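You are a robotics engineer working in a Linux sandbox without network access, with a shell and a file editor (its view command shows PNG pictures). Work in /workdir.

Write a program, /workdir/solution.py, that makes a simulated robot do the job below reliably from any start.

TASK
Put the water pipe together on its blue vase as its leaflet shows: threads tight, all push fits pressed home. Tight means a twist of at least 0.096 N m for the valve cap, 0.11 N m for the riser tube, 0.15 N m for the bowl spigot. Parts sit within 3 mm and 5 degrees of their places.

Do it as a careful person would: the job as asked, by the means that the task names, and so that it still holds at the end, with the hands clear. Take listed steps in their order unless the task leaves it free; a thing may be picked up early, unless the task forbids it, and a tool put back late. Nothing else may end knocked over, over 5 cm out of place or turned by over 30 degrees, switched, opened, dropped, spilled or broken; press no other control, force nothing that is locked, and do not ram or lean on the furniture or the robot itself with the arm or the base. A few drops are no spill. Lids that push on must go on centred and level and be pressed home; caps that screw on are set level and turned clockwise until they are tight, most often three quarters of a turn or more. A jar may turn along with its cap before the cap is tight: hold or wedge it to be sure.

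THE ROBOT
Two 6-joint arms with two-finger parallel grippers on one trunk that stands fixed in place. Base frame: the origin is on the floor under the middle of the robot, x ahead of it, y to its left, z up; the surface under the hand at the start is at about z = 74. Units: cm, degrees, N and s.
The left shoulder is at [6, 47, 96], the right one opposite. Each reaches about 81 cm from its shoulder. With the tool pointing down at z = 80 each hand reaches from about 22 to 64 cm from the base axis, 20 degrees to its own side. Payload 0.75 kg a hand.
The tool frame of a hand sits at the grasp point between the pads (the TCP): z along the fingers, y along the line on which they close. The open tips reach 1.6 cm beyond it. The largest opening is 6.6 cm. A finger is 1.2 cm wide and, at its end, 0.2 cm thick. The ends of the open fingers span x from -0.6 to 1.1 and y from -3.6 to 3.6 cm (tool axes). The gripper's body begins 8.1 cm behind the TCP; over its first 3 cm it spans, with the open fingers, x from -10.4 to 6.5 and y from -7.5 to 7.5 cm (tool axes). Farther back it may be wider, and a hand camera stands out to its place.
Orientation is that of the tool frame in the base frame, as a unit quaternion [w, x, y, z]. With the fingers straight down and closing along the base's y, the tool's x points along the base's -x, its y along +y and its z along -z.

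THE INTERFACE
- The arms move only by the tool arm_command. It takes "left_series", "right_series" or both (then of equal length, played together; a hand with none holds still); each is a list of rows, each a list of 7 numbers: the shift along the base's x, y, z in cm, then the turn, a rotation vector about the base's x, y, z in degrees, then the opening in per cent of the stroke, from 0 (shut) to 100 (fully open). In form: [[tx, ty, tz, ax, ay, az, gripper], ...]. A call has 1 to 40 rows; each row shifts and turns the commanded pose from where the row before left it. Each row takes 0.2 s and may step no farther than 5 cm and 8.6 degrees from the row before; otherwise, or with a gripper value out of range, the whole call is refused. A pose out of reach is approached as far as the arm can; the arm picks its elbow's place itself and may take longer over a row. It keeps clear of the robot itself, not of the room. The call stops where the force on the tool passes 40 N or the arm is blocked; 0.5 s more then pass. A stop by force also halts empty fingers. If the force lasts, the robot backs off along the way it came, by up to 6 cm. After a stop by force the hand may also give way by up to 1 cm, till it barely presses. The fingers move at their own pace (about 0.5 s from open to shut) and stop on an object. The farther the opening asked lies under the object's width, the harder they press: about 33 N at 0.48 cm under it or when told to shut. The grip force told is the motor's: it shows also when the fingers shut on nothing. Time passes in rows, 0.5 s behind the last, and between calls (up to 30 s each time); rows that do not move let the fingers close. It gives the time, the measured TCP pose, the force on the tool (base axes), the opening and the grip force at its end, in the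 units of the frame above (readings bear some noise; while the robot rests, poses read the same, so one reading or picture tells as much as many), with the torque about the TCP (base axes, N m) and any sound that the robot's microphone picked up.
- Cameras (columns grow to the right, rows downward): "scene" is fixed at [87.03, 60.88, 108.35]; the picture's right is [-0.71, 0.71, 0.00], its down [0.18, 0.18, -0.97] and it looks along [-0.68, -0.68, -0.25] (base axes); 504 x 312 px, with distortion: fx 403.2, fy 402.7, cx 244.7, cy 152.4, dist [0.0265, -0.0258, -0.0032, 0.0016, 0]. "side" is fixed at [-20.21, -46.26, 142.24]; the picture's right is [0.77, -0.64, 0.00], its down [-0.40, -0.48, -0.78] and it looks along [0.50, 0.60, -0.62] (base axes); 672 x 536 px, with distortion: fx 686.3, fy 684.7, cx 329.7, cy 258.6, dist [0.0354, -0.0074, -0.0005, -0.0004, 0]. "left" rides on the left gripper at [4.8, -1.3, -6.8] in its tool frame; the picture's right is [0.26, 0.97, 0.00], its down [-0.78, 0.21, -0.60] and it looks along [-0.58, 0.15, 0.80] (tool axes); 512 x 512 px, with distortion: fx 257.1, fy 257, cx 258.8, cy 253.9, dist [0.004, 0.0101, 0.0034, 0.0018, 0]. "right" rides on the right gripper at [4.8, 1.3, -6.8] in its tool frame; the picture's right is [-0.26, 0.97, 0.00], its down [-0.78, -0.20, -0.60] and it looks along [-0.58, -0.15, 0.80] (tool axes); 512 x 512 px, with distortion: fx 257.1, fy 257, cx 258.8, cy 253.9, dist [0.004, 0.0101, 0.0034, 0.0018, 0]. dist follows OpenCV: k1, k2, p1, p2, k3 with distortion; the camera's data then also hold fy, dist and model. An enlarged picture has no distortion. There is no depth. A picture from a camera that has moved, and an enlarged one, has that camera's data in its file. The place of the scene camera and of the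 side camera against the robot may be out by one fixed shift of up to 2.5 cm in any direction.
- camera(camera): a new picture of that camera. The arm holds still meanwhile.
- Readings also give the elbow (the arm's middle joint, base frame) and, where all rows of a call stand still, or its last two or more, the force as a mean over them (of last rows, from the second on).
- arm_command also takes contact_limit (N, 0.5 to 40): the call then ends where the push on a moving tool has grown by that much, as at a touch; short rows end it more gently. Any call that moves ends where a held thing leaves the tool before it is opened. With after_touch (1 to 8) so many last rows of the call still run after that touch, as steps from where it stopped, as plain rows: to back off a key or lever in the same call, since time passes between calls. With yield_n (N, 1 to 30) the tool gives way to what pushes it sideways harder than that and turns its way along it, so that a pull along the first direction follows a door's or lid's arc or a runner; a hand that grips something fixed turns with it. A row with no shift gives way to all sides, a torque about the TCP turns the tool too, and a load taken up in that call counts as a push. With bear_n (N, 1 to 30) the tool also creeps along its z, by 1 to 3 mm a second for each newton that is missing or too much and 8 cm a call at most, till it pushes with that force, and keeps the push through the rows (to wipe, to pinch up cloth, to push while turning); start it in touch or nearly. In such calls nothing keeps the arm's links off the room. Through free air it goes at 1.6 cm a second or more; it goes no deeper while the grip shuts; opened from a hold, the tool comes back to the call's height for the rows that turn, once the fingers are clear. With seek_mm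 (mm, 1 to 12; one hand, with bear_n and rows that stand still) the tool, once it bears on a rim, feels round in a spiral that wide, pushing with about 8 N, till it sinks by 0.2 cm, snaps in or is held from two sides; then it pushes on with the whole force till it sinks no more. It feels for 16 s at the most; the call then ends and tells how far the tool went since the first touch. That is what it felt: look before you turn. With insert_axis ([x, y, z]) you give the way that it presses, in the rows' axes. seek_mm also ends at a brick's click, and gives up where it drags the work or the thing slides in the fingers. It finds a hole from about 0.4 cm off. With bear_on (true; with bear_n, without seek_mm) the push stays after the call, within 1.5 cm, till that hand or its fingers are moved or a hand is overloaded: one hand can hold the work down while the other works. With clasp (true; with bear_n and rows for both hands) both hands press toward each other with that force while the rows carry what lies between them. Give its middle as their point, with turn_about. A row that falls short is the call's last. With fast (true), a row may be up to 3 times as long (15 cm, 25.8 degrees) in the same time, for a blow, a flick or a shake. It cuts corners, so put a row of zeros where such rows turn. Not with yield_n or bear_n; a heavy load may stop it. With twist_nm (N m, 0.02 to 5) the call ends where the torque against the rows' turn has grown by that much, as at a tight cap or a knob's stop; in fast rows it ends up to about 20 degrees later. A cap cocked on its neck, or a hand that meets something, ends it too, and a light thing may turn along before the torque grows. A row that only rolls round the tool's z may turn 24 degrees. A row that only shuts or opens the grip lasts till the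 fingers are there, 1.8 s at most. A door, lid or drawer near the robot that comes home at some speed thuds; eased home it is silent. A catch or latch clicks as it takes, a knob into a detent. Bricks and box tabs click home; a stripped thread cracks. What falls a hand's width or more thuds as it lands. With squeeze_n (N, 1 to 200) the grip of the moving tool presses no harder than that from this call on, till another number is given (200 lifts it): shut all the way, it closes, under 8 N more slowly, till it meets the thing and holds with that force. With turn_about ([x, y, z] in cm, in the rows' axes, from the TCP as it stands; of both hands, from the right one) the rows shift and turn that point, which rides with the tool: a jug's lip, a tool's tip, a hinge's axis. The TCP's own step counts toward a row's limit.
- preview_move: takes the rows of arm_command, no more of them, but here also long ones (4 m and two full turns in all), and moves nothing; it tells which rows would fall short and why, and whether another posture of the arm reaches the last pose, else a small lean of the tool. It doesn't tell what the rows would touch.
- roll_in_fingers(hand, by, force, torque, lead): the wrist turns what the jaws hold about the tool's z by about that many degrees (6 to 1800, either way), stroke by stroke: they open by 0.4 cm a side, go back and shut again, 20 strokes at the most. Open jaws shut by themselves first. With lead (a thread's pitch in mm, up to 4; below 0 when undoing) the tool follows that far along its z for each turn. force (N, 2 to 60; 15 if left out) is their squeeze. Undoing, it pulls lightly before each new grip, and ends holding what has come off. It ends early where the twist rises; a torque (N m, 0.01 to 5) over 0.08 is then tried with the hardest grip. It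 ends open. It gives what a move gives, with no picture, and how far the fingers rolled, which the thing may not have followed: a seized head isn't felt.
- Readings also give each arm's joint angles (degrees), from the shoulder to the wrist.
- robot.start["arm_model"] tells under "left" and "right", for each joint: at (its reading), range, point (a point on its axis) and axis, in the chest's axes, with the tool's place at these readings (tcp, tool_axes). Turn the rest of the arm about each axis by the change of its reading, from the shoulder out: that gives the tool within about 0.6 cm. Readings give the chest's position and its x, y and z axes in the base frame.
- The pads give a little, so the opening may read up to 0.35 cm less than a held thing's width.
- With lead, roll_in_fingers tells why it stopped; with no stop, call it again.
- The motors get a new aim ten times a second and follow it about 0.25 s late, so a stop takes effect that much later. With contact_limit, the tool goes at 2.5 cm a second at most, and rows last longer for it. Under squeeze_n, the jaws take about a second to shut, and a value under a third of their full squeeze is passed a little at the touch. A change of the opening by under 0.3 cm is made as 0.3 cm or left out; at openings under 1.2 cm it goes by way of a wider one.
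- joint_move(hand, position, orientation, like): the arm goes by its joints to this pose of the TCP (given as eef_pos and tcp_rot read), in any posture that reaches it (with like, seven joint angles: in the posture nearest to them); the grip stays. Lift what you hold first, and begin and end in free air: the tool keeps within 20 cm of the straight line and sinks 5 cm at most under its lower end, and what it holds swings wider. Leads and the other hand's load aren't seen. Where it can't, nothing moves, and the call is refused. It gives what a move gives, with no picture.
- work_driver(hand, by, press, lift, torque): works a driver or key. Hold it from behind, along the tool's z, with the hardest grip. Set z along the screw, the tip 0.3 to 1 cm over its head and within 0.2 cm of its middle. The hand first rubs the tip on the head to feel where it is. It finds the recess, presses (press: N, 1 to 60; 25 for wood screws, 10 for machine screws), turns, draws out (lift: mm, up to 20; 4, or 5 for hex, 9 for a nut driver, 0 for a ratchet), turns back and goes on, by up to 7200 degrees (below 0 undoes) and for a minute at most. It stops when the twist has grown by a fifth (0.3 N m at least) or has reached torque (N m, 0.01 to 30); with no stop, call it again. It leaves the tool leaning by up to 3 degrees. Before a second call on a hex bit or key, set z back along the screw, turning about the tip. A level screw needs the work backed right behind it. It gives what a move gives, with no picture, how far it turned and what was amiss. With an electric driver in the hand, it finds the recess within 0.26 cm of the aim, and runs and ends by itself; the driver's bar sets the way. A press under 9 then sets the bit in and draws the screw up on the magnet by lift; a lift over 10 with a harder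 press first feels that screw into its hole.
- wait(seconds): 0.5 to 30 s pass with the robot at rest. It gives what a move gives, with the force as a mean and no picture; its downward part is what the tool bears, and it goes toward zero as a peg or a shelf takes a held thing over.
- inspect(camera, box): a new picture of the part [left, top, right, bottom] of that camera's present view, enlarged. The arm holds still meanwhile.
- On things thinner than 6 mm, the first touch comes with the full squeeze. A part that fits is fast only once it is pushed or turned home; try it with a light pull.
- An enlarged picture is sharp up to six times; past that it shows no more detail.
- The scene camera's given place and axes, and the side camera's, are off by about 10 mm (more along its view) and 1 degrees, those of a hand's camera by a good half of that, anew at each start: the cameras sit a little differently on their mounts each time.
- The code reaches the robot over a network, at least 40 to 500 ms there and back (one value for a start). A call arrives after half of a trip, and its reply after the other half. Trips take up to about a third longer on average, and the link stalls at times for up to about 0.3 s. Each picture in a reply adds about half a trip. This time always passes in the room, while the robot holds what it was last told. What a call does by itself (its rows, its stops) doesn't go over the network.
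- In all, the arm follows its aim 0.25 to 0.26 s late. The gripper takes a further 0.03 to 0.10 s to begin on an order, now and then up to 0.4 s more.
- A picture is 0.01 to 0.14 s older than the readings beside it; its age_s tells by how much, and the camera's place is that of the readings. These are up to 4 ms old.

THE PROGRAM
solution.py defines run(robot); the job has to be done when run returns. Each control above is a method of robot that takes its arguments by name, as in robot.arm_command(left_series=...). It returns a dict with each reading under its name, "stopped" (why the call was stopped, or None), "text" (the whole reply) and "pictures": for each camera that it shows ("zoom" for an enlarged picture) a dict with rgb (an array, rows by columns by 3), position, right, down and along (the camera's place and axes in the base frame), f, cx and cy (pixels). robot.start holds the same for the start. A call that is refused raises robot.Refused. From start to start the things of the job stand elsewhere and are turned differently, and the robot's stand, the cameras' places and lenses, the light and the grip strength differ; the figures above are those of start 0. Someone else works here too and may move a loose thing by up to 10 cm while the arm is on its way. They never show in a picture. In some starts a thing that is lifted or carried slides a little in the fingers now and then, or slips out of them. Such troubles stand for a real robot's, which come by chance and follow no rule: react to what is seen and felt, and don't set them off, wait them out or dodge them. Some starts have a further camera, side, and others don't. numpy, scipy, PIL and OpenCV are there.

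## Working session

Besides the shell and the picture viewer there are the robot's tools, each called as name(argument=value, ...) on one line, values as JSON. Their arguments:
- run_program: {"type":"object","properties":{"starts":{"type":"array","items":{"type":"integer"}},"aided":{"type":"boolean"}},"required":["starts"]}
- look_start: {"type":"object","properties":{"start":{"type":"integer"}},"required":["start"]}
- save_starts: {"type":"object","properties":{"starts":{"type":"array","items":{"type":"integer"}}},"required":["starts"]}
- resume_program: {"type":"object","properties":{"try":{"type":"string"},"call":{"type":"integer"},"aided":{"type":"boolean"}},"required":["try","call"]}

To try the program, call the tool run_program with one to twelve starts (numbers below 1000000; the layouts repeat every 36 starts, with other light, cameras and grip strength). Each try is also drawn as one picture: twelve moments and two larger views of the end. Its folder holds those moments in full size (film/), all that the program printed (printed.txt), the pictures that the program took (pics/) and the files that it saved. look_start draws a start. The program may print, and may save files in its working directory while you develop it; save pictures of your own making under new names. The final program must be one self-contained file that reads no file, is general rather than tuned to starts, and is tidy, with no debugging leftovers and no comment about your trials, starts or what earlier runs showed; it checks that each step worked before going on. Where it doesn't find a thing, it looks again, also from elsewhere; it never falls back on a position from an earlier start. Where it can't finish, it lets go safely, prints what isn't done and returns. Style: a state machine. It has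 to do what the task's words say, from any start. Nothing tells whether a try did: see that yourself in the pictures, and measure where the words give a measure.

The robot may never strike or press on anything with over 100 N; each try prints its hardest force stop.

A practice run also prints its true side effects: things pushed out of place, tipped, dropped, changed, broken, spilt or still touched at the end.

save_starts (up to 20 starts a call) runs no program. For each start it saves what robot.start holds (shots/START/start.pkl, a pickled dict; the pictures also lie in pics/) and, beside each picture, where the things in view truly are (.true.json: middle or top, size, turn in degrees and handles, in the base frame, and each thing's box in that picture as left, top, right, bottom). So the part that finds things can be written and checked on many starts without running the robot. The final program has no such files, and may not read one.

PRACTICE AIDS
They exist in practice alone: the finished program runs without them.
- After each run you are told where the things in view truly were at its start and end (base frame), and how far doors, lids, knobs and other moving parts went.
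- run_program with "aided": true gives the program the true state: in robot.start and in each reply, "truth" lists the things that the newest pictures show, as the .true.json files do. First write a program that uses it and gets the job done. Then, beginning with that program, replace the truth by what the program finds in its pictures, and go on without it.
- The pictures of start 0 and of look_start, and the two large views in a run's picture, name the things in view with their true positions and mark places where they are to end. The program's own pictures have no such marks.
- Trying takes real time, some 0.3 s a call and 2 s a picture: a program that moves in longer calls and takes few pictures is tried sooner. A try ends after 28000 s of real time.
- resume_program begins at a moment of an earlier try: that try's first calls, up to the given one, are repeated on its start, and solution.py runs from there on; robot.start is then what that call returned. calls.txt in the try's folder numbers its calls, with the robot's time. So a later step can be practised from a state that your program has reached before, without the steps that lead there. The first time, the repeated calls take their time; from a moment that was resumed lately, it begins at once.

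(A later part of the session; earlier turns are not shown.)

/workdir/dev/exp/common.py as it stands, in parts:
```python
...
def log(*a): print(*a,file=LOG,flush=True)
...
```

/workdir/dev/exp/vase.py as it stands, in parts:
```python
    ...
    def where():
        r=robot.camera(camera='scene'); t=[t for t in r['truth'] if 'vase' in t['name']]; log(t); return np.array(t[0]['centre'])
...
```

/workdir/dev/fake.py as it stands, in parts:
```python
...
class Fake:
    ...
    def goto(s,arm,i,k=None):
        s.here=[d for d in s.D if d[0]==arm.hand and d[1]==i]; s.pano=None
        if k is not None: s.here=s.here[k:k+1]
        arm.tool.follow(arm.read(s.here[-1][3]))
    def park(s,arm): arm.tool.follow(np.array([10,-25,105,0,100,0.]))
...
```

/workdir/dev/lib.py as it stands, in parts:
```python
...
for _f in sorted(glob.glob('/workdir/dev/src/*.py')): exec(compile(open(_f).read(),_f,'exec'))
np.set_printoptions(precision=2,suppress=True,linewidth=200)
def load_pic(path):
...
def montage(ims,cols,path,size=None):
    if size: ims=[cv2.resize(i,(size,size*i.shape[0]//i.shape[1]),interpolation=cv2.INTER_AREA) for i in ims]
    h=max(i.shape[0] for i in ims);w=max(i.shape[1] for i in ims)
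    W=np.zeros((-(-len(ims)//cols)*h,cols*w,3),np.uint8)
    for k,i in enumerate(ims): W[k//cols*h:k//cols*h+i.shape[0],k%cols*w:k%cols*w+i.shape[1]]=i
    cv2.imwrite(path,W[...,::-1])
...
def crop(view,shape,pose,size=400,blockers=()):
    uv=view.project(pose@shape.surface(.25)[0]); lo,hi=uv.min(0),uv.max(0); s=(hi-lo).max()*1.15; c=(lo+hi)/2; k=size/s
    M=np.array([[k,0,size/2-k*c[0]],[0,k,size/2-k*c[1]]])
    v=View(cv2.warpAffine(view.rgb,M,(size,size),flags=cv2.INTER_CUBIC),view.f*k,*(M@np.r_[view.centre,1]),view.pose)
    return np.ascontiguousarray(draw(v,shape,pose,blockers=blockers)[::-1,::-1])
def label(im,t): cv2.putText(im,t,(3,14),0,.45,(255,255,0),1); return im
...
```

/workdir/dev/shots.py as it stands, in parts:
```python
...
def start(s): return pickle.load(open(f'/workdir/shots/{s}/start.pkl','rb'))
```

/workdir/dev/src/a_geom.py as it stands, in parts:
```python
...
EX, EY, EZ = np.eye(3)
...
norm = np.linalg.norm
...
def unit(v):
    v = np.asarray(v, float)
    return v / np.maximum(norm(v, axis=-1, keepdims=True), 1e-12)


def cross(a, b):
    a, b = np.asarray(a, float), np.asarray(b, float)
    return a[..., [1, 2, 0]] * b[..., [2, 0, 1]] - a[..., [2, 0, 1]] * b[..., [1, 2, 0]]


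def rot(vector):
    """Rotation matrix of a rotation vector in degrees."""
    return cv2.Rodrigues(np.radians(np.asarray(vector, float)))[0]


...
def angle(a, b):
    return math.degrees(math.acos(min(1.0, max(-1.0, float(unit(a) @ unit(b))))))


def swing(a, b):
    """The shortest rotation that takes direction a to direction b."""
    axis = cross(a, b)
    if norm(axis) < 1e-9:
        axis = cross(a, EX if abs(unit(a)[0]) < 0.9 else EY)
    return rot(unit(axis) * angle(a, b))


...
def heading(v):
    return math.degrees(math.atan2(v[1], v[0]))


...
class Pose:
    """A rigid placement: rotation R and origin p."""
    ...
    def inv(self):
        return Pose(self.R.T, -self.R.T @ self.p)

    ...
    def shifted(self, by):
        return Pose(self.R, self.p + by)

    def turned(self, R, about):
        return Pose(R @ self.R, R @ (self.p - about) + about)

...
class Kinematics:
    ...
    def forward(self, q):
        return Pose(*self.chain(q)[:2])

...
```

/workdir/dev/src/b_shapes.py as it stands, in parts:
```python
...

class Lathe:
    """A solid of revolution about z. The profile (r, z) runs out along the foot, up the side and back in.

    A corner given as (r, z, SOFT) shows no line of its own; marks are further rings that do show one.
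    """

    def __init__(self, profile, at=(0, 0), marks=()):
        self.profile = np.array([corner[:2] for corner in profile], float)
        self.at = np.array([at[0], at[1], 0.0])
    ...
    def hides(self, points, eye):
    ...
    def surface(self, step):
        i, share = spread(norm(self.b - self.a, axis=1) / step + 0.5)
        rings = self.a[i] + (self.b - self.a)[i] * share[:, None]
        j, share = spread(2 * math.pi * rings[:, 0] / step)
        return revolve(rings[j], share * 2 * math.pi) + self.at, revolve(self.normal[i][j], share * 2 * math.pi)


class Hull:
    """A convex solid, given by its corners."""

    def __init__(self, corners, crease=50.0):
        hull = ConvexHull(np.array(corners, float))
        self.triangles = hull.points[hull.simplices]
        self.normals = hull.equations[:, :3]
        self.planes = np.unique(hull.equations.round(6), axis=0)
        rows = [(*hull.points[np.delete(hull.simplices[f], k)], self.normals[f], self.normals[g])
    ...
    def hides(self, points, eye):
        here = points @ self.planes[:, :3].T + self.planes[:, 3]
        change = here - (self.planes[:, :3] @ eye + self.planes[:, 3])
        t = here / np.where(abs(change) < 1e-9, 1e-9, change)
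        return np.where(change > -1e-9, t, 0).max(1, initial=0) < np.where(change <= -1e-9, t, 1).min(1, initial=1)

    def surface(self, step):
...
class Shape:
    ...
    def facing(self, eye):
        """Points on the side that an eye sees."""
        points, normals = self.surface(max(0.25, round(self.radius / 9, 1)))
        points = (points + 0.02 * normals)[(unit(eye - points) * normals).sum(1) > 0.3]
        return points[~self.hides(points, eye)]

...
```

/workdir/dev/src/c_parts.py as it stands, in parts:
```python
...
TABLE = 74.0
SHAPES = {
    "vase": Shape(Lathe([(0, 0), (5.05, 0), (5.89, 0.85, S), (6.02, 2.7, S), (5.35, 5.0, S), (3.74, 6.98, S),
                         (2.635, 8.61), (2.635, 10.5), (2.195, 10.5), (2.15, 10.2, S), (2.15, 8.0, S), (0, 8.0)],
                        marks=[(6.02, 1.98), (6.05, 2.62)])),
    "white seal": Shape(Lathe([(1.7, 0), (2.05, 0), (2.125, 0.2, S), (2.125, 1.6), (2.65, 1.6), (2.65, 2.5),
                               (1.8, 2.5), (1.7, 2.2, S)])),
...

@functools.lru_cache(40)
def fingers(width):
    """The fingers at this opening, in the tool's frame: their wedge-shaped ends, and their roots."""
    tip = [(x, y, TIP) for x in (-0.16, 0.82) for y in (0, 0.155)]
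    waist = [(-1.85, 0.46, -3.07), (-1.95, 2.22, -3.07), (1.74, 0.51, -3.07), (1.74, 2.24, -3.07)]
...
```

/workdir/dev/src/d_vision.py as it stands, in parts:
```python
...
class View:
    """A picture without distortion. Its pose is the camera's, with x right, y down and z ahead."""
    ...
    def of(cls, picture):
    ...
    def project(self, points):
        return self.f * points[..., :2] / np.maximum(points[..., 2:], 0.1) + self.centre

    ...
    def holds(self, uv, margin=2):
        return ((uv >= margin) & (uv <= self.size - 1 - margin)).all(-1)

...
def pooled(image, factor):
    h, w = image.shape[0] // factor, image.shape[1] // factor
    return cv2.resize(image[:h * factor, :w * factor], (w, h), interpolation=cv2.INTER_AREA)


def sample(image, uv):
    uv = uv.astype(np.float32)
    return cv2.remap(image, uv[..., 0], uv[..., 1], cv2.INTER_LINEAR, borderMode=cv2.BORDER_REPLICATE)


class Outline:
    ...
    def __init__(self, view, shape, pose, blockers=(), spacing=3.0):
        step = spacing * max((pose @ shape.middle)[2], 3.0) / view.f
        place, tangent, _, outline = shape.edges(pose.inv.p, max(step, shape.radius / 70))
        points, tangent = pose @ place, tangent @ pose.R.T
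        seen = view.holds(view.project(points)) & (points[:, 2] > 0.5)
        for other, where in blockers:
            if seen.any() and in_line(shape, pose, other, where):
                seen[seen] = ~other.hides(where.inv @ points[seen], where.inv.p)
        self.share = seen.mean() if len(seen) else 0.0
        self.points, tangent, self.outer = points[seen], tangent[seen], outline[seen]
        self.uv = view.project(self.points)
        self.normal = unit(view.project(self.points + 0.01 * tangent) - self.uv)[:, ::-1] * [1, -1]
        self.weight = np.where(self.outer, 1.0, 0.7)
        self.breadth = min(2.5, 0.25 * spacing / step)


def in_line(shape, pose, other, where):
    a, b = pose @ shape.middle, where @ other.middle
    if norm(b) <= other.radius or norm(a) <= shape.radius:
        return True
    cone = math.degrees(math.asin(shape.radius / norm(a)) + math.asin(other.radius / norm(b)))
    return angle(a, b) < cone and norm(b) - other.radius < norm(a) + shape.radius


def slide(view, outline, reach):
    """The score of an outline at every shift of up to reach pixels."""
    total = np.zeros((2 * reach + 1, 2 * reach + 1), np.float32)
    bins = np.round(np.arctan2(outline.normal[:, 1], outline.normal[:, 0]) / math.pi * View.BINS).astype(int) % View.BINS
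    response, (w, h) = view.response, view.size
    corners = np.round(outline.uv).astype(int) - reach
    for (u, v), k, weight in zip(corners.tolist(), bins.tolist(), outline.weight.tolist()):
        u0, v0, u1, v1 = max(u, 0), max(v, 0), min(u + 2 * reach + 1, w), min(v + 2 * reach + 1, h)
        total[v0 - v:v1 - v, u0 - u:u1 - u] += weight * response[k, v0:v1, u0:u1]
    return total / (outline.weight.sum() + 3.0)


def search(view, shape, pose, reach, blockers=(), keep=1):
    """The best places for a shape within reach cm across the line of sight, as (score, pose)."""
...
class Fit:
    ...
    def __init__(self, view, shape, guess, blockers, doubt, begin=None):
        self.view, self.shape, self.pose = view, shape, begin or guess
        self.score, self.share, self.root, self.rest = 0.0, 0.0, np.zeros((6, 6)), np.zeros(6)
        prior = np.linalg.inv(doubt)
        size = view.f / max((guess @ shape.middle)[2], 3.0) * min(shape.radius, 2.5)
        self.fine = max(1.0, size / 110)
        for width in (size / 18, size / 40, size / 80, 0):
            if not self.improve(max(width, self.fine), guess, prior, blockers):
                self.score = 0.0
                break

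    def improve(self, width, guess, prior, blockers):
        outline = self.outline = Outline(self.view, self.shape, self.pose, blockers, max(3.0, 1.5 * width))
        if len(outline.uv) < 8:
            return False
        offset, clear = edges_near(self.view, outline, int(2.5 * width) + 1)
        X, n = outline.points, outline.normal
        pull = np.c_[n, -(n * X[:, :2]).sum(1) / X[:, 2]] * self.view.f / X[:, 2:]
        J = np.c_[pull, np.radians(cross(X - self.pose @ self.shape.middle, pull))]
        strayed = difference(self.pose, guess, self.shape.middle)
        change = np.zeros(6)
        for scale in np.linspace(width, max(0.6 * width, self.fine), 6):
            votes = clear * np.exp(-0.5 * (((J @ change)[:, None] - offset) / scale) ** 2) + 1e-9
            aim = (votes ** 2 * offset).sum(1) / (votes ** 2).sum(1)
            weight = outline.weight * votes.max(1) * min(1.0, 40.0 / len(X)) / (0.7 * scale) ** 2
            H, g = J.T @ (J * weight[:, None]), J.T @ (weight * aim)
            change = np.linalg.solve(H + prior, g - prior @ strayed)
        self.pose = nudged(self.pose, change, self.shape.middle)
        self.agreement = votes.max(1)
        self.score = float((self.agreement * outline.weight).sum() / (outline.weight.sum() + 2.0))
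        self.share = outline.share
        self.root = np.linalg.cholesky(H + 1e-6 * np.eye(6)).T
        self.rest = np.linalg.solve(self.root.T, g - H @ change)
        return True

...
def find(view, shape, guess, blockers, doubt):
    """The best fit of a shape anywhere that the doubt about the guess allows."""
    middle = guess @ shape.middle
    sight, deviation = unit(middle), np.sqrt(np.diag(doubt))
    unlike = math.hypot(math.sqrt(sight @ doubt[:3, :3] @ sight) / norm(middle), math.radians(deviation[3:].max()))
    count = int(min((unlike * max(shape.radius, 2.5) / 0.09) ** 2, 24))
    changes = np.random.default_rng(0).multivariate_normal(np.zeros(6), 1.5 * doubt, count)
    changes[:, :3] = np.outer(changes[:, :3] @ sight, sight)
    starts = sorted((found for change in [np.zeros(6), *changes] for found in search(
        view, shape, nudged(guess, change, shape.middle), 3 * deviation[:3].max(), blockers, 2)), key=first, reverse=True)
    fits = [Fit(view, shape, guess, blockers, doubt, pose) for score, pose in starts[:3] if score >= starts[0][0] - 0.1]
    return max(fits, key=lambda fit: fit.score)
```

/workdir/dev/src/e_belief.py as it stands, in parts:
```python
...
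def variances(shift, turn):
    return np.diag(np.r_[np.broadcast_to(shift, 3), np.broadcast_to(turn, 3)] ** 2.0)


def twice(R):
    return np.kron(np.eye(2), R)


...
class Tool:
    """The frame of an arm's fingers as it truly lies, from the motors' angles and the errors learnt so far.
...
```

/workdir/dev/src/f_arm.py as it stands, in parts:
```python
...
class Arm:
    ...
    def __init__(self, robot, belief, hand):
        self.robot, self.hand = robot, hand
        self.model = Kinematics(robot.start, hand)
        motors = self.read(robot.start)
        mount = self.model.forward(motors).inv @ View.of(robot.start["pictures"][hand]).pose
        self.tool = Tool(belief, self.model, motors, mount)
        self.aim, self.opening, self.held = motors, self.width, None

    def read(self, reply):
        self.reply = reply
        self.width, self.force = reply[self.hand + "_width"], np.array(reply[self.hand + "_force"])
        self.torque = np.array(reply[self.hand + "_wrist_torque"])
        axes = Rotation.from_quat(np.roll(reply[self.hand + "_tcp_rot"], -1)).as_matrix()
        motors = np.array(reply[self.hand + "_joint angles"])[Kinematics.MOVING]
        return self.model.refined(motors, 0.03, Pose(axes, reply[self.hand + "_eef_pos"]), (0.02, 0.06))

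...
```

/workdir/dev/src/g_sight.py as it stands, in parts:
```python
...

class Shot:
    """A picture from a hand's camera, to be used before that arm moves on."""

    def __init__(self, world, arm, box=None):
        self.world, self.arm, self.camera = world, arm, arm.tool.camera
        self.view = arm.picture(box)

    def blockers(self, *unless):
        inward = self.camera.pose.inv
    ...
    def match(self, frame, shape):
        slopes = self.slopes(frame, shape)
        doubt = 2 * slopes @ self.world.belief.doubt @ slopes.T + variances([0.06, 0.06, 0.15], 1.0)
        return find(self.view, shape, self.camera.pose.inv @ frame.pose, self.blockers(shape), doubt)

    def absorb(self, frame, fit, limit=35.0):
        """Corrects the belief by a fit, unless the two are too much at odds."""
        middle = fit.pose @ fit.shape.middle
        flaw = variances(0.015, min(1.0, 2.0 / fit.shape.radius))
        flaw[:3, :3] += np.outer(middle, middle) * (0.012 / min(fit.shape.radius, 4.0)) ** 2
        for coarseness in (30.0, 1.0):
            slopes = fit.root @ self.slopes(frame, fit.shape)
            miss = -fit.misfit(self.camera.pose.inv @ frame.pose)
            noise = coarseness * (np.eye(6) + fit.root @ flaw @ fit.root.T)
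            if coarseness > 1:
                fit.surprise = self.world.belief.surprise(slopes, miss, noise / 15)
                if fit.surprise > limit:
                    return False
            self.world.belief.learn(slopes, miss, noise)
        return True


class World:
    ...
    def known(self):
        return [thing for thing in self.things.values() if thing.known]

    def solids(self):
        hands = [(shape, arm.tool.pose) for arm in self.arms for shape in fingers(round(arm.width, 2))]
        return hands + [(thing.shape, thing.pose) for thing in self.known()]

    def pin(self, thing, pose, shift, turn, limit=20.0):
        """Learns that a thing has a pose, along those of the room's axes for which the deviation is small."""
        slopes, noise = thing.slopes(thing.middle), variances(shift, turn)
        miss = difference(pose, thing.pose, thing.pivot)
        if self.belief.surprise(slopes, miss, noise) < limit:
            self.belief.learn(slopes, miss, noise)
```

```bash
cd /workdir/dev; python3 - <<'E'
s=open('src/c_parts.py').read()
s=s.replace('''

@functools.lru_cache(40)
def fingers''','''
FIXTURES = ("rack", "block")

# Ranges of hue, saturation and brightness against the table, and the things that show them.
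PAINTS = {
    "blue": ((190, 225), (0.25, 1.0), (0.2, 3.0), ["vase"]),
    "wood": ((24, 34), (0.3, 0.75), (0.3, 3.0), ["rack", "block"]),
    "clay": ((10, 19), (0.45, 0.85), (0.25, 3.0), ["head"]),
    "green": ((120, 165), (0.2, 1.0), (0.2, 3.0), ["bead"]),
    "orange": ((17, 25), (0.58, 1.0), (0.25, 3.0), ["orange seal"]),
    "red": ((-8, 10), (0.5, 1.0), (0.3, 3.0), ["ball"]),
    "brass": ((33, 55), (0.3, 1.0), (0.25, 3.0), ["collar", "bowl spigot", "valve cap"]),
    "white": ((15, 90), (0.03, 0.22), (0.45, 4.0), ["white seal"]),
    "steel": ((-60, 300), (0.0, 0.14), (0.0, 4.0), ["dish", "hub", "lid", "riser", "hose spigot"]),
    "black": ((-60, 300), (0.0, 0.25), (0.0, 0.5), ["black seal"]),
}
PAINT = {name: paint for paint, (*_, names) in PAINTS.items() for name in names}


def painted(colour, paint):
    low, high = np.array(PAINTS[paint][:3]).T
    return ((colour >= low) & (colour <= high)).all(-1)


@functools.lru_cache(None)
def rests(name):
    """The ways in which a thing can rest on the table, as poses with its middle above the origin."""
    shape = SHAPES[name]
    points = shape.surface(0.1 if shape.radius < 5 else 0.25)[0]
    leans = [np.eye(3)]
    if name == "hub":
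        leans += [rot(EY * 90) @ rot(EZ * spin) for spin in (90, 73, 107)] + [rot(EY * 180)]
    elif name not in FIXTURES + ("ball", "vase"):
        corners = np.vstack([shape.solids[0].profile, shape.solids[0].profile * [-1, 1]])
        hull, weight = ConvexHull(corners), np.array([0, points[:, 2].mean()])
        for (a, b), (nr, nz, _) in zip(corners[hull.simplices], hull.equations):
            if nr > -1e-6 and nz > -0.99 and norm(b - a) > 0.6 and -0.3 < unit(b - a) @ (weight - a) < norm(b - a) + 0.3:
                leans.append(swing([nr, 0, nz], -EZ))
    return [Pose(R, [*-(R @ shape.middle)[:2], TABLE - (points @ R[2]).min()]) for R in leans]


@functools.lru_cache(40)
def fingers''')
open('src/c_parts.py','w').write(s)
s=open('src/g_sight.py').read()
s=s.replace('''    def absorb(self''','''    def tint(self, fit, name):
        """The share of a fitted thing that has the right colour."""
        points = fit.pose @ fit.shape.facing(fit.pose.inv.p)
        points = points[self.view.holds(self.view.project(points)) & ~hidden(points, fit.blockers)]
        if len(points) < 3:
            return 0.0
        return painted(sample(self.view.colour, self.view.project(points)[None]), PAINT[name]).mean()

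    def below(self, uv, height):
        """The point at this height that a pixel shows."""
        camera = self.camera.pose
        ray = self.view.ray(uv) @ camera.R.T
        return camera.p + ray * (height - camera.p[2]) / np.minimum(ray[..., 2:], -0.05)

    def unexplained(self):
        """The pixels that look at the work space and show neither the fingers nor a thing already found."""
        w, h = self.view.size
        spots = self.below(np.stack(np.meshgrid(np.arange(2, w, 4), np.arange(2, h, 4)), -1), TABLE + 2)
        mask = ((spots[..., :2] > WORK_SPACE[0]) & (spots[..., :2] < WORK_SPACE[1])).all(-1)
        mask = cv2.resize(mask.astype(np.uint8), (w, h))
        for shape, pose in self.blockers():
            for solid in shape.solids:
                points = pose @ solid.rough
                points = points[points[:, 2] > 0.8]
                if len(points) > 2:
                    corners = cv2.convexHull(self.view.project(points).astype(np.int32))
                    cv2.fillConvexPoly(mask, corners, 0)
                    cv2.polylines(mask, [corners], True, 0, 9)
        return mask > 0

    def patches(self, paint, radius, mask):
        """The pixels at the middles of patches of about this colour and size."""
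        colour = self.view.colour
        here = painted(colour, paint) & mask
        if paint == "steel":
            shine = np.log(colour[..., 2] + 0.3)
            streaked = cv2.dilate(abs(shine - cv2.GaussianBlur(shine, (0, 0), 3)), np.ones((5, 5), np.uint8)) > 0.07
            here = streaked & (cv2.erode(here.astype(np.uint8), np.ones((7, 7), np.uint8)) > 0)
        if paint == "white":
            here &= colour[..., 2] > 1.2
        here = pooled(here.astype(np.float32), 4)
        size = 0.2 * radius * self.view.f / (self.camera.pose.p[2] - TABLE)
        strength = cv2.GaussianBlur(here, (0, 0), 0.6 * size) - cv2.GaussianBlur(here, (0, 0), 1.8 * size)
        found = []
        while strength.max() > 0.07 and len(found) < 5:
            v, u = np.unravel_index(strength.argmax(), strength.shape)
            found.append(np.array([4 * u + 2, 4 * v + 2]))
            cv2.circle(strength, (int(u), int(v)), int(1.3 * size) + 2, 0, -1)
        return found

    def guesses(self, name, uv, reach, fallen):
        """How well each way of resting near this pixel suits the picture, as (score, name, pose in the room)."""
        shape, camera, found = SHAPES[name], self.camera.pose, []
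        blockers = self.blockers(shape)
        for rest in rests(name)[:None if fallen else 2 if name in LONG else 1]:
            spot = self.below(uv, (rest @ shape.middle)[2]) * [1, 1, 0]
            upright = abs(rest.axis[2]) > 0.99
            for yaw in range(0, SYMMETRY.get(name, 1) if upright else 360, 15 if shape.radius > 3.5 else 30):
                pose = camera.inv @ Pose(rot(EZ * yaw), spot) @ rest
                if yaw == 0:
                    near = [blocker for blocker in blockers if in_line(shape, pose, *blocker)]
                score, pose = search(self.view, shape, pose, reach, near)[0]
                found.append((score, name, camera @ pose))
        return sorted(found, key=first, reverse=True)

    def absorb(self''')
s=s.replace('''class Shot:''','''WORK_SPACE = np.array([[17.0, -54.0], [82.0, 54.0]])
LONG = ("hub", "riser", "hose spigot")
SYMMETRY = {"hub": 180, "rack": 360, "block": 90}


class Shot:''')
open('src/g_sight.py','w').write(s)
v=open('src/d_vision.py').read()
v=v.replace('''        for other, where in blockers:
            if seen.any() and in_line(shape, pose, other, where):
                seen[seen] = ~other.hides(where.inv @ points[seen], where.inv.p)
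''','''        seen[seen] = ~hidden(points[seen], blockers)
''').replace('''def in_line(''','''def hidden(points, blockers):
    """Which points in the camera's frame lie behind one of these placed shapes."""
    behind = np.zeros(len(points), bool)
    for shape, pose in blockers:
        if not behind.all():
            behind[~behind] = shape.hides(pose.inv @ points[~behind], pose.inv.p)
    return behind


def in_line(''').replace("self.view, self.shape, self.pose = view, shape, begin or guess","self.view, self.shape, self.pose, self.blockers = view, shape, begin or guess, blockers").replace("self.improve(max(width, self.fine), guess, prior, blockers)","self.improve(max(width, self.fine), guess, prior)").replace("def improve(self, width, guess, prior, blockers)","def improve(self, width, guess, prior)").replace("self.pose, blockers, max(3.0","self.pose, self.blockers, max(3.0").replace('''    middle = guess @ shape.middle
    sight,''','''    blockers = [blocker for blocker in blockers if in_line(shape, guess, *blocker)]
    middle = guess @ shape.middle
    sight,''').replace("        self.breadth =","        self.length = len(self.uv) * max(step, shape.radius / 70)\n        self.breadth =").replace("    return total / (outline.weight.sum() + 3.0)","    return total / (outline.weight.sum() + 3.0) * min(1.0, 0.5 + outline.share)")
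open('src/d_vision.py','w').write(v)
s=open('src/b_shapes.py').read()
s=s.replace('''class Lathe:''','''class Solid:
    @functools.cached_property
    def rough(self):
        return self.surface(0.5)[0]


class Lathe(Solid):''').replace("class Hull:","class Hull(Solid):")
open('src/b_shapes.py','w').write(s)
s=open('src/f_arm.py').read()
s=s.replace('''        mount = self.model.forward(motors).inv @ View.of(robot.start["pictures"][hand]).pose
        self.tool = Tool(belief, self.model, motors, mount)''','''        self.lens = View.of(robot.start["pictures"][hand])
        self.tool = Tool(belief, self.model, motors, self.model.forward(motors).inv @ self.lens.pose)''')
s+='''
    def box_round(self, point, radius):
        """The square of the camera's picture that shows a ball in the room."""
        uv = self.lens.project(self.tool.camera.pose.inv @ point + radius * np.vstack([np.eye(3), -np.eye(3)]))
        half = int(np.clip(0.55 * np.ptp(uv, axis=0).max(), 43, self.lens.size.min() // 2))
        u, v = np.clip(uv.mean(0), half, self.lens.size - half).astype(int).tolist()
        return [u - half, v - half, u + half, v + half]
'''
open('src/f_arm.py','w').write(s)
E
cat >> src/g_sight.py <<'E'

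    def settle(self, thing):
        """Learns that a thing rests on the table, if it seems to."""
        pose = thing.pose
        rest = min(rests(thing.name), key=lambda rest: abs(angle(rest.axis, EZ) - angle(pose.axis, EZ)))
        axis = rot(EZ * (heading(pose.axis) - heading(rest.axis))) @ rest.axis
        pose = pose.turned(swing(pose.axis, axis), thing.middle)
        upright = abs(axis[2]) > 0.99
        self.pin(thing, pose.shifted(EZ * (rest @ thing.pivot - thing.middle)), [9, 9, 0.02 if upright else 0.06],
                 [0.1, 0.1, 90] if upright else 90, limit=14.0)

    def check(self, shot, thing):
        """Looks for a thing where it should be: the fit if it is there, None if it is out of sight, else False."""
        fit = shot.match(thing, thing.shape)
        if fit.share < 0.3:
            return None
        if fit.score < 0.36 or shot.tint(fit, thing.name) < 0.25 or not shot.absorb(thing, fit):
            return False if fit.share > 0.6 else None
        thing.sightings.append(unit(shot.camera.pose.p - thing.middle))
        return fit

    def scan(self, arm, box, fallen=False):
        """Checks the known things in a part of a camera's view, and looks there for the missing ones."""
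        shot = Shot(self, arm, box)
        for thing in sorted(self.known(), key=lambda thing: -thing.shape.radius):
            if shot.view.holds(shot.view.project(shot.camera.pose.inv @ thing.middle)):
                self.check(shot, thing)
        mask = shot.unexplained()
        for paint, (*_, names) in PAINTS.items():
            for name in names:
                if self.things[name].known:
                    continue
                radius = min(SHAPES[name].radius, 5.0)
                leads = [shot.guesses(name, uv, 1.0 + 0.6 * radius, fallen)[0] for uv in shot.patches(paint, radius, mask)]
                for score, _, pose in sorted(leads, key=first, reverse=True)[:2]:
                    DEBUG('lead', name, score, pose @ SHAPES[name].middle)
                    if score > 0.33 and not self.things[name].known and self.identify(arm, name, pose, fallen):
                        mask = shot.unexplained()
        return shot

    def identify(self, arm, name, pose, fallen):
        """Takes a close picture of what may be a missing thing, and weighs it against the others of its colour."""
        spot = pose @ SHAPES[name].middle
        shot = Shot(self, arm, arm.box_round(spot, SHAPES[name].radius + 1.2))
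        camera = shot.camera.pose
        uv, fits = shot.view.project(camera.inv @ spot), []
        doubt = twice(camera.R.T) @ variances([0.5, 0.5, 0.9], 5.0) @ twice(camera.R)
        for rival in PAINTS[PAINT[name]][3]:
            shape = SHAPES[rival]
            if self.things[rival].known and norm(self.things[rival].middle - spot) > shape.radius:
                continue
            guesses = shot.guesses(rival, uv, 1.0 + abs(shape.radius - SHAPES[name].radius), fallen or shape.radius < 3)
            for score, _, guess in guesses[:2]:
                for spin in (0, 180) if rival == "hub" else (0,):
                    if score > max(0.28, guesses[0][0] - 0.08):
                        fit = find(shot.view, shape, camera.inv @ guess @ Pose(rot(EZ * spin)), shot.blockers(shape), doubt)
                        if fit.share > 0.55 and shot.tint(fit, rival) > 0.3:
                            fits.append(((fit.score - 0.25) * fit.outline.length ** 0.4, rival, fit))
        DEBUG('fits', name, spot, [(round(m, 2), n, round(f.score, 2), round(f.share, 2)) for m, n, f in sorted(fits, key=first, reverse=True)[:4]])
        if not fits:
            return False
        _, name, fit = max(fits, key=first)
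        thing = self.things[name]
        if thing.known or fit.score < 0.44:
            return False
        thing.put(camera @ fit.pose, variances(4.0, 12.0))
        thing.known, thing.sightings = True, [unit(camera.p - spot)]
        shot.absorb(thing, fit)
        self.pin(thing, Pose(guess_axes(thing), thing.pose.p), 9, 90) if 0 else 0
        if name in ("vase", "dish", "head") + FIXTURES:
            self.settle(thing)
        DEBUG('FOUND', name, fit.score, thing.middle, shot, fit)
        return True
E
sed -i '/guess_axes/d' src/g_sight.py; sed -i 's/^np.set_printoptions/def DEBUG(*a): HOOK[0](*a)\nHOOK=[lambda *a:0]\nnp.set_printoptions/' lib.py
cat > t_scan.py <<'E'
from fake import *
ims=[];LEADS=[]
for n in map(int,sys.argv[1:]):
    R=Fake(n); W=World(R); t0=time.time()
    def hook(kind,name,*a):
        near=lambda p: name not in R.T or norm((p-R.T[name]['centre'])[:2])<4
        if kind=='lead': LEADS.append((name,a[0],near(a[1])))
        if kind=='fits' and len(sys.argv)<3: print('   ',name,near(a[0]),*a)
        if kind=='FOUND':
            f=a[3]; bad=not near(a[1]) or name in R.T and name!='ball' and abs(angle(W.things[name].pose.axis,EZ)-R.T[name]['tilt'])>12
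            if bad or f.score<.5: ims.append(label(crop(f.view,f.shape,f.pose,250,f.blockers),f'{n} {name} {f.score:.2f} {"BAD"*int(bad)}'))
    HOOK[0]=hook
    for a in W.arms: R.park(a); a.lens.size=np.array([512,256])
    for a in W.arms[::-1]:
        for k in (0,1):
            R.goto(a,0,k); sh=Shot(W,a,[120,120,400,400]); sh.absorb(a.tool,sh.match(a.tool,fingers(round(a.width,2))[0]))
        for i in (3,1,2,4,5,0):
            R.goto(a,i)
            for box in ([0,0,256,256],[128,0,384,256],[256,0,512,256]): W.scan(a,box)
        R.park(a)
    K=[k for k in R.T if W.things[k].known]; A=np.array([W.things[k].middle for k in K]); B=np.array([R.T[k]['centre'] for k in K])
    m=norm(A-B,axis=1)<4; a,b=A-A[m].mean(0)*[1,1,0],B-B[m].mean(0)*[1,1,0]; yaw=math.degrees(math.atan2(cross(a,b)[m,2].sum(),(a*b)[m,:2].sum())); e=a@rot(EZ*yaw).T-b
    print(n,'t',round(time.time()-t0),'pics',R.count,'gauge',(A-B)[m].mean(0),round(yaw,1),'err',np.median(abs(e),0),'missing',[k for k in W.things if not W.things[k].known],'off',[(k,x.round(1).tolist(),len(W.things[k].sightings)) for k,x in zip(K,e) if norm(x)>.6],flush=True)
if ims: montage(ims,7,'../pics/m2.png')
for k in SHAPES: print(k,*[(sum(1 for l in LEADS if l[0]==k and l[2]==t),np.percentile([l[1] for l in LEADS if l[0]==k and l[2]==t]or[0],[10,50,90])) for t in (True,False)])
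E
python3 -c "
from lib import *
for k in SHAPES: print(k,[(round(angle(r.axis,EZ)),round((r@SHAPES[k].middle)[2],2)) for r in rests(k)],end='; ')" | sed 's/np.float64//g'; python3 t_scan.py 12 20 27 3 8 0 2>&1 | cut -c1-420
```

```text
vase [(0, (79.25))]; white seal [(0, (75.25)), (90, (76.65)), (69, (76.36)), (180, (75.25))]; hub [(0, (80.06)), (90, (76.59)), (90, (76.64)), (90, (76.64)), (180, (80.06))]; ball [(0, (74.59))]; black seal [(0, (74.9)), (90, (75.15)), (68, (75.03)), (180, (74.9))]; valve cap [(0, (75.0)), (180, (75.0)), (90, (75.29))]; hose spigot [(0, (76.05)), (90, (74.94)), (180, (76.05)), (101, (74.97))]; riser [(0, (78.2)), (98, (74.97))]; collar [(0, (75.3)), (180, (75.3)), (107, (75.42))]; bead [(0, (75.5)), (180, (75.5)), (101, (75.88)), (134, (75.82)), (79, (75.88)), (46, (75.82))]; dish [(0, (74.8)), (180, (74.8))]; bowl spigot [(0, (75.4)), (180, (75.4)), (90, (75.35)), (113, (75.2))]; orange seal [(0, (75.0)), (180, (75.0)), (90, (75.6)), (113, (75.38))]; head [(0, (76.6)), (77, (76.33)), (180, (76.6))]; lid [(0, (75.64)), (180, (75.65)), (133, (75.56))]; rack [(0, (78.38))]; block [(0, (75.0))]; 12 t 59 pics 105 gauge [0.52 0.   0.05] -0.1 err [0.08 0.04 0.07] missing ['hub', 'ball'] off [('lid', [39.3, 7.3, 3.2], 1), ('riser', [6.3, -9.1, -0.0], 3)]
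20 t 58 pics 98 gauge [ 0.44 -0.89 -0.04] 1.1 err [0.09 0.07 0.05] missing ['ball', 'hose spigot'] off [('lid', [32.3, 10.4, 0.5], 2)]
27 t 68 pics 102 gauge [ 1.25  0.12 -0.02] -0.5 err [0.05 0.1  0.03] missing ['hub', 'ball', 'hose spigot'] off [('riser', [30.0, -20.0, 0.1], 3)]
3 t 53 pics 89 gauge [ 0.35  0.74 -0.04] -1.2 err [0.07 0.1  0.11] missing ['ball'] off [('lid', [6.7, 23.3, -1.6], 2)]
8 t 60 pics 92 gauge [ 0.7  -0.21  0.15] -0.3 err [0.05 0.12 0.06] missing ['ball'] off [('valve cap', [0.4, -1.0, 1.7], 1), ('riser', [30.1, 13.9, 0.9], 3)]
0 t 64 pics 116 gauge [ 0.29 -0.14 -0.31] 0.5 err [0.14 0.18 0.28] missing ['ball', 'hose spigot'] off [('lid', [33.3, 13.3, 1.1], 3), ('white seal', [-0.2, 0.3, -0.6], 5), ('hub', [-0.1, 0.2, -0.7], 5), ('black seal', [0.5, -0.0, -0.9], 4), ('riser', [10.6, -44.1, 0.0], 3)]
vase (13, array([0.45, 0.5 , 0.58])) (2, array([0.24, 0.26, 0.28]))
white seal (14, array([0.35, 0.57, 0.73])) (72, array([0.16, 0.25, 0.31]))
hub (25, array([0.27, 0.36, 0.48])) (189, array([0.19, 0.28, 0.38]))
ball (0, array([0., 0., 0.])) (7, array([0.26, 0.31, 0.38]))
black seal (12, array([0.41, 0.53, 0.71])) (154, array([0.11, 0.18, 0.28]))
valve cap (8, array([0.39, 0.61, 0.75])) (96, array([0.14, 0.21, 0.31]))
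hose spigot (30, array([0.24, 0.31, 0.38])) (231, array([0.21, 0.29, 0.39]))
riser (3, array([0.45, 0.54, 0.57])) (36, array([0.29, 0.36, 0.47]))
collar (11, array([0.39, 0.65, 0.71])) (76, array([0.15, 0.22, 0.33]))
bead (15, array([0.31, 0.6 , 0.71])) (0, array([0., 0., 0.]))
dish (10, array([0.41, 0.47, 0.55])) (2, array([0.28, 0.39, 0.5 ]))
bowl spigot (15, array([0.32, 0.53, 0.71])) (83, array([0.14, 0.2 , 0.26]))
orange seal (12, array([0.66, 0.73, 0.77])) (5, array([0.16, 0.21, 0.23]))
head (15, array([0.42, 0.65, 0.74])) (1, array([0.15, 0.15, 0.15]))
lid (3, array([0.47, 0.63, 0.71])) (39, array([0.16, 0.29, 0.43]))
rack (71, array([0.26, 0.35, 0.49])) (0, array([0., 0., 0.]))
block (52, array([0.31, 0.38, 0.55])) (0, array([0., 0., 0.]))
```

```bash
cd /workdir; wc -l dev/src/*.py dev/*.py dev/exp/*.py
```

```text
  197 dev/src/a_geom.py
  173 dev/src/b_shapes.py
  101 dev/src/c_parts.py
  246 dev/src/d_vision.py
  139 dev/src/e_belief.py
   43 dev/src/f_arm.py
  202 dev/src/g_sight.py
   23 dev/armerr.py
   28 dev/armfit.py
   34 dev/calfinger.py
   34 dev/calgen.py
   15 dev/calrack.py
   74 dev/calshape.py
   21 dev/fake.py
   38 dev/lib.py
   15 dev/mont.py
    7 dev/shots.py
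   33 dev/t_ekf.py
   25 dev/t_scan.py
   28 dev/exp/common.py
   21 dev/exp/fine.py
   40 dev/exp/photos.py
   60 dev/exp/photos2.py
   16 dev/exp/survey.py
   26 dev/exp/vase.py
 1639 total
```

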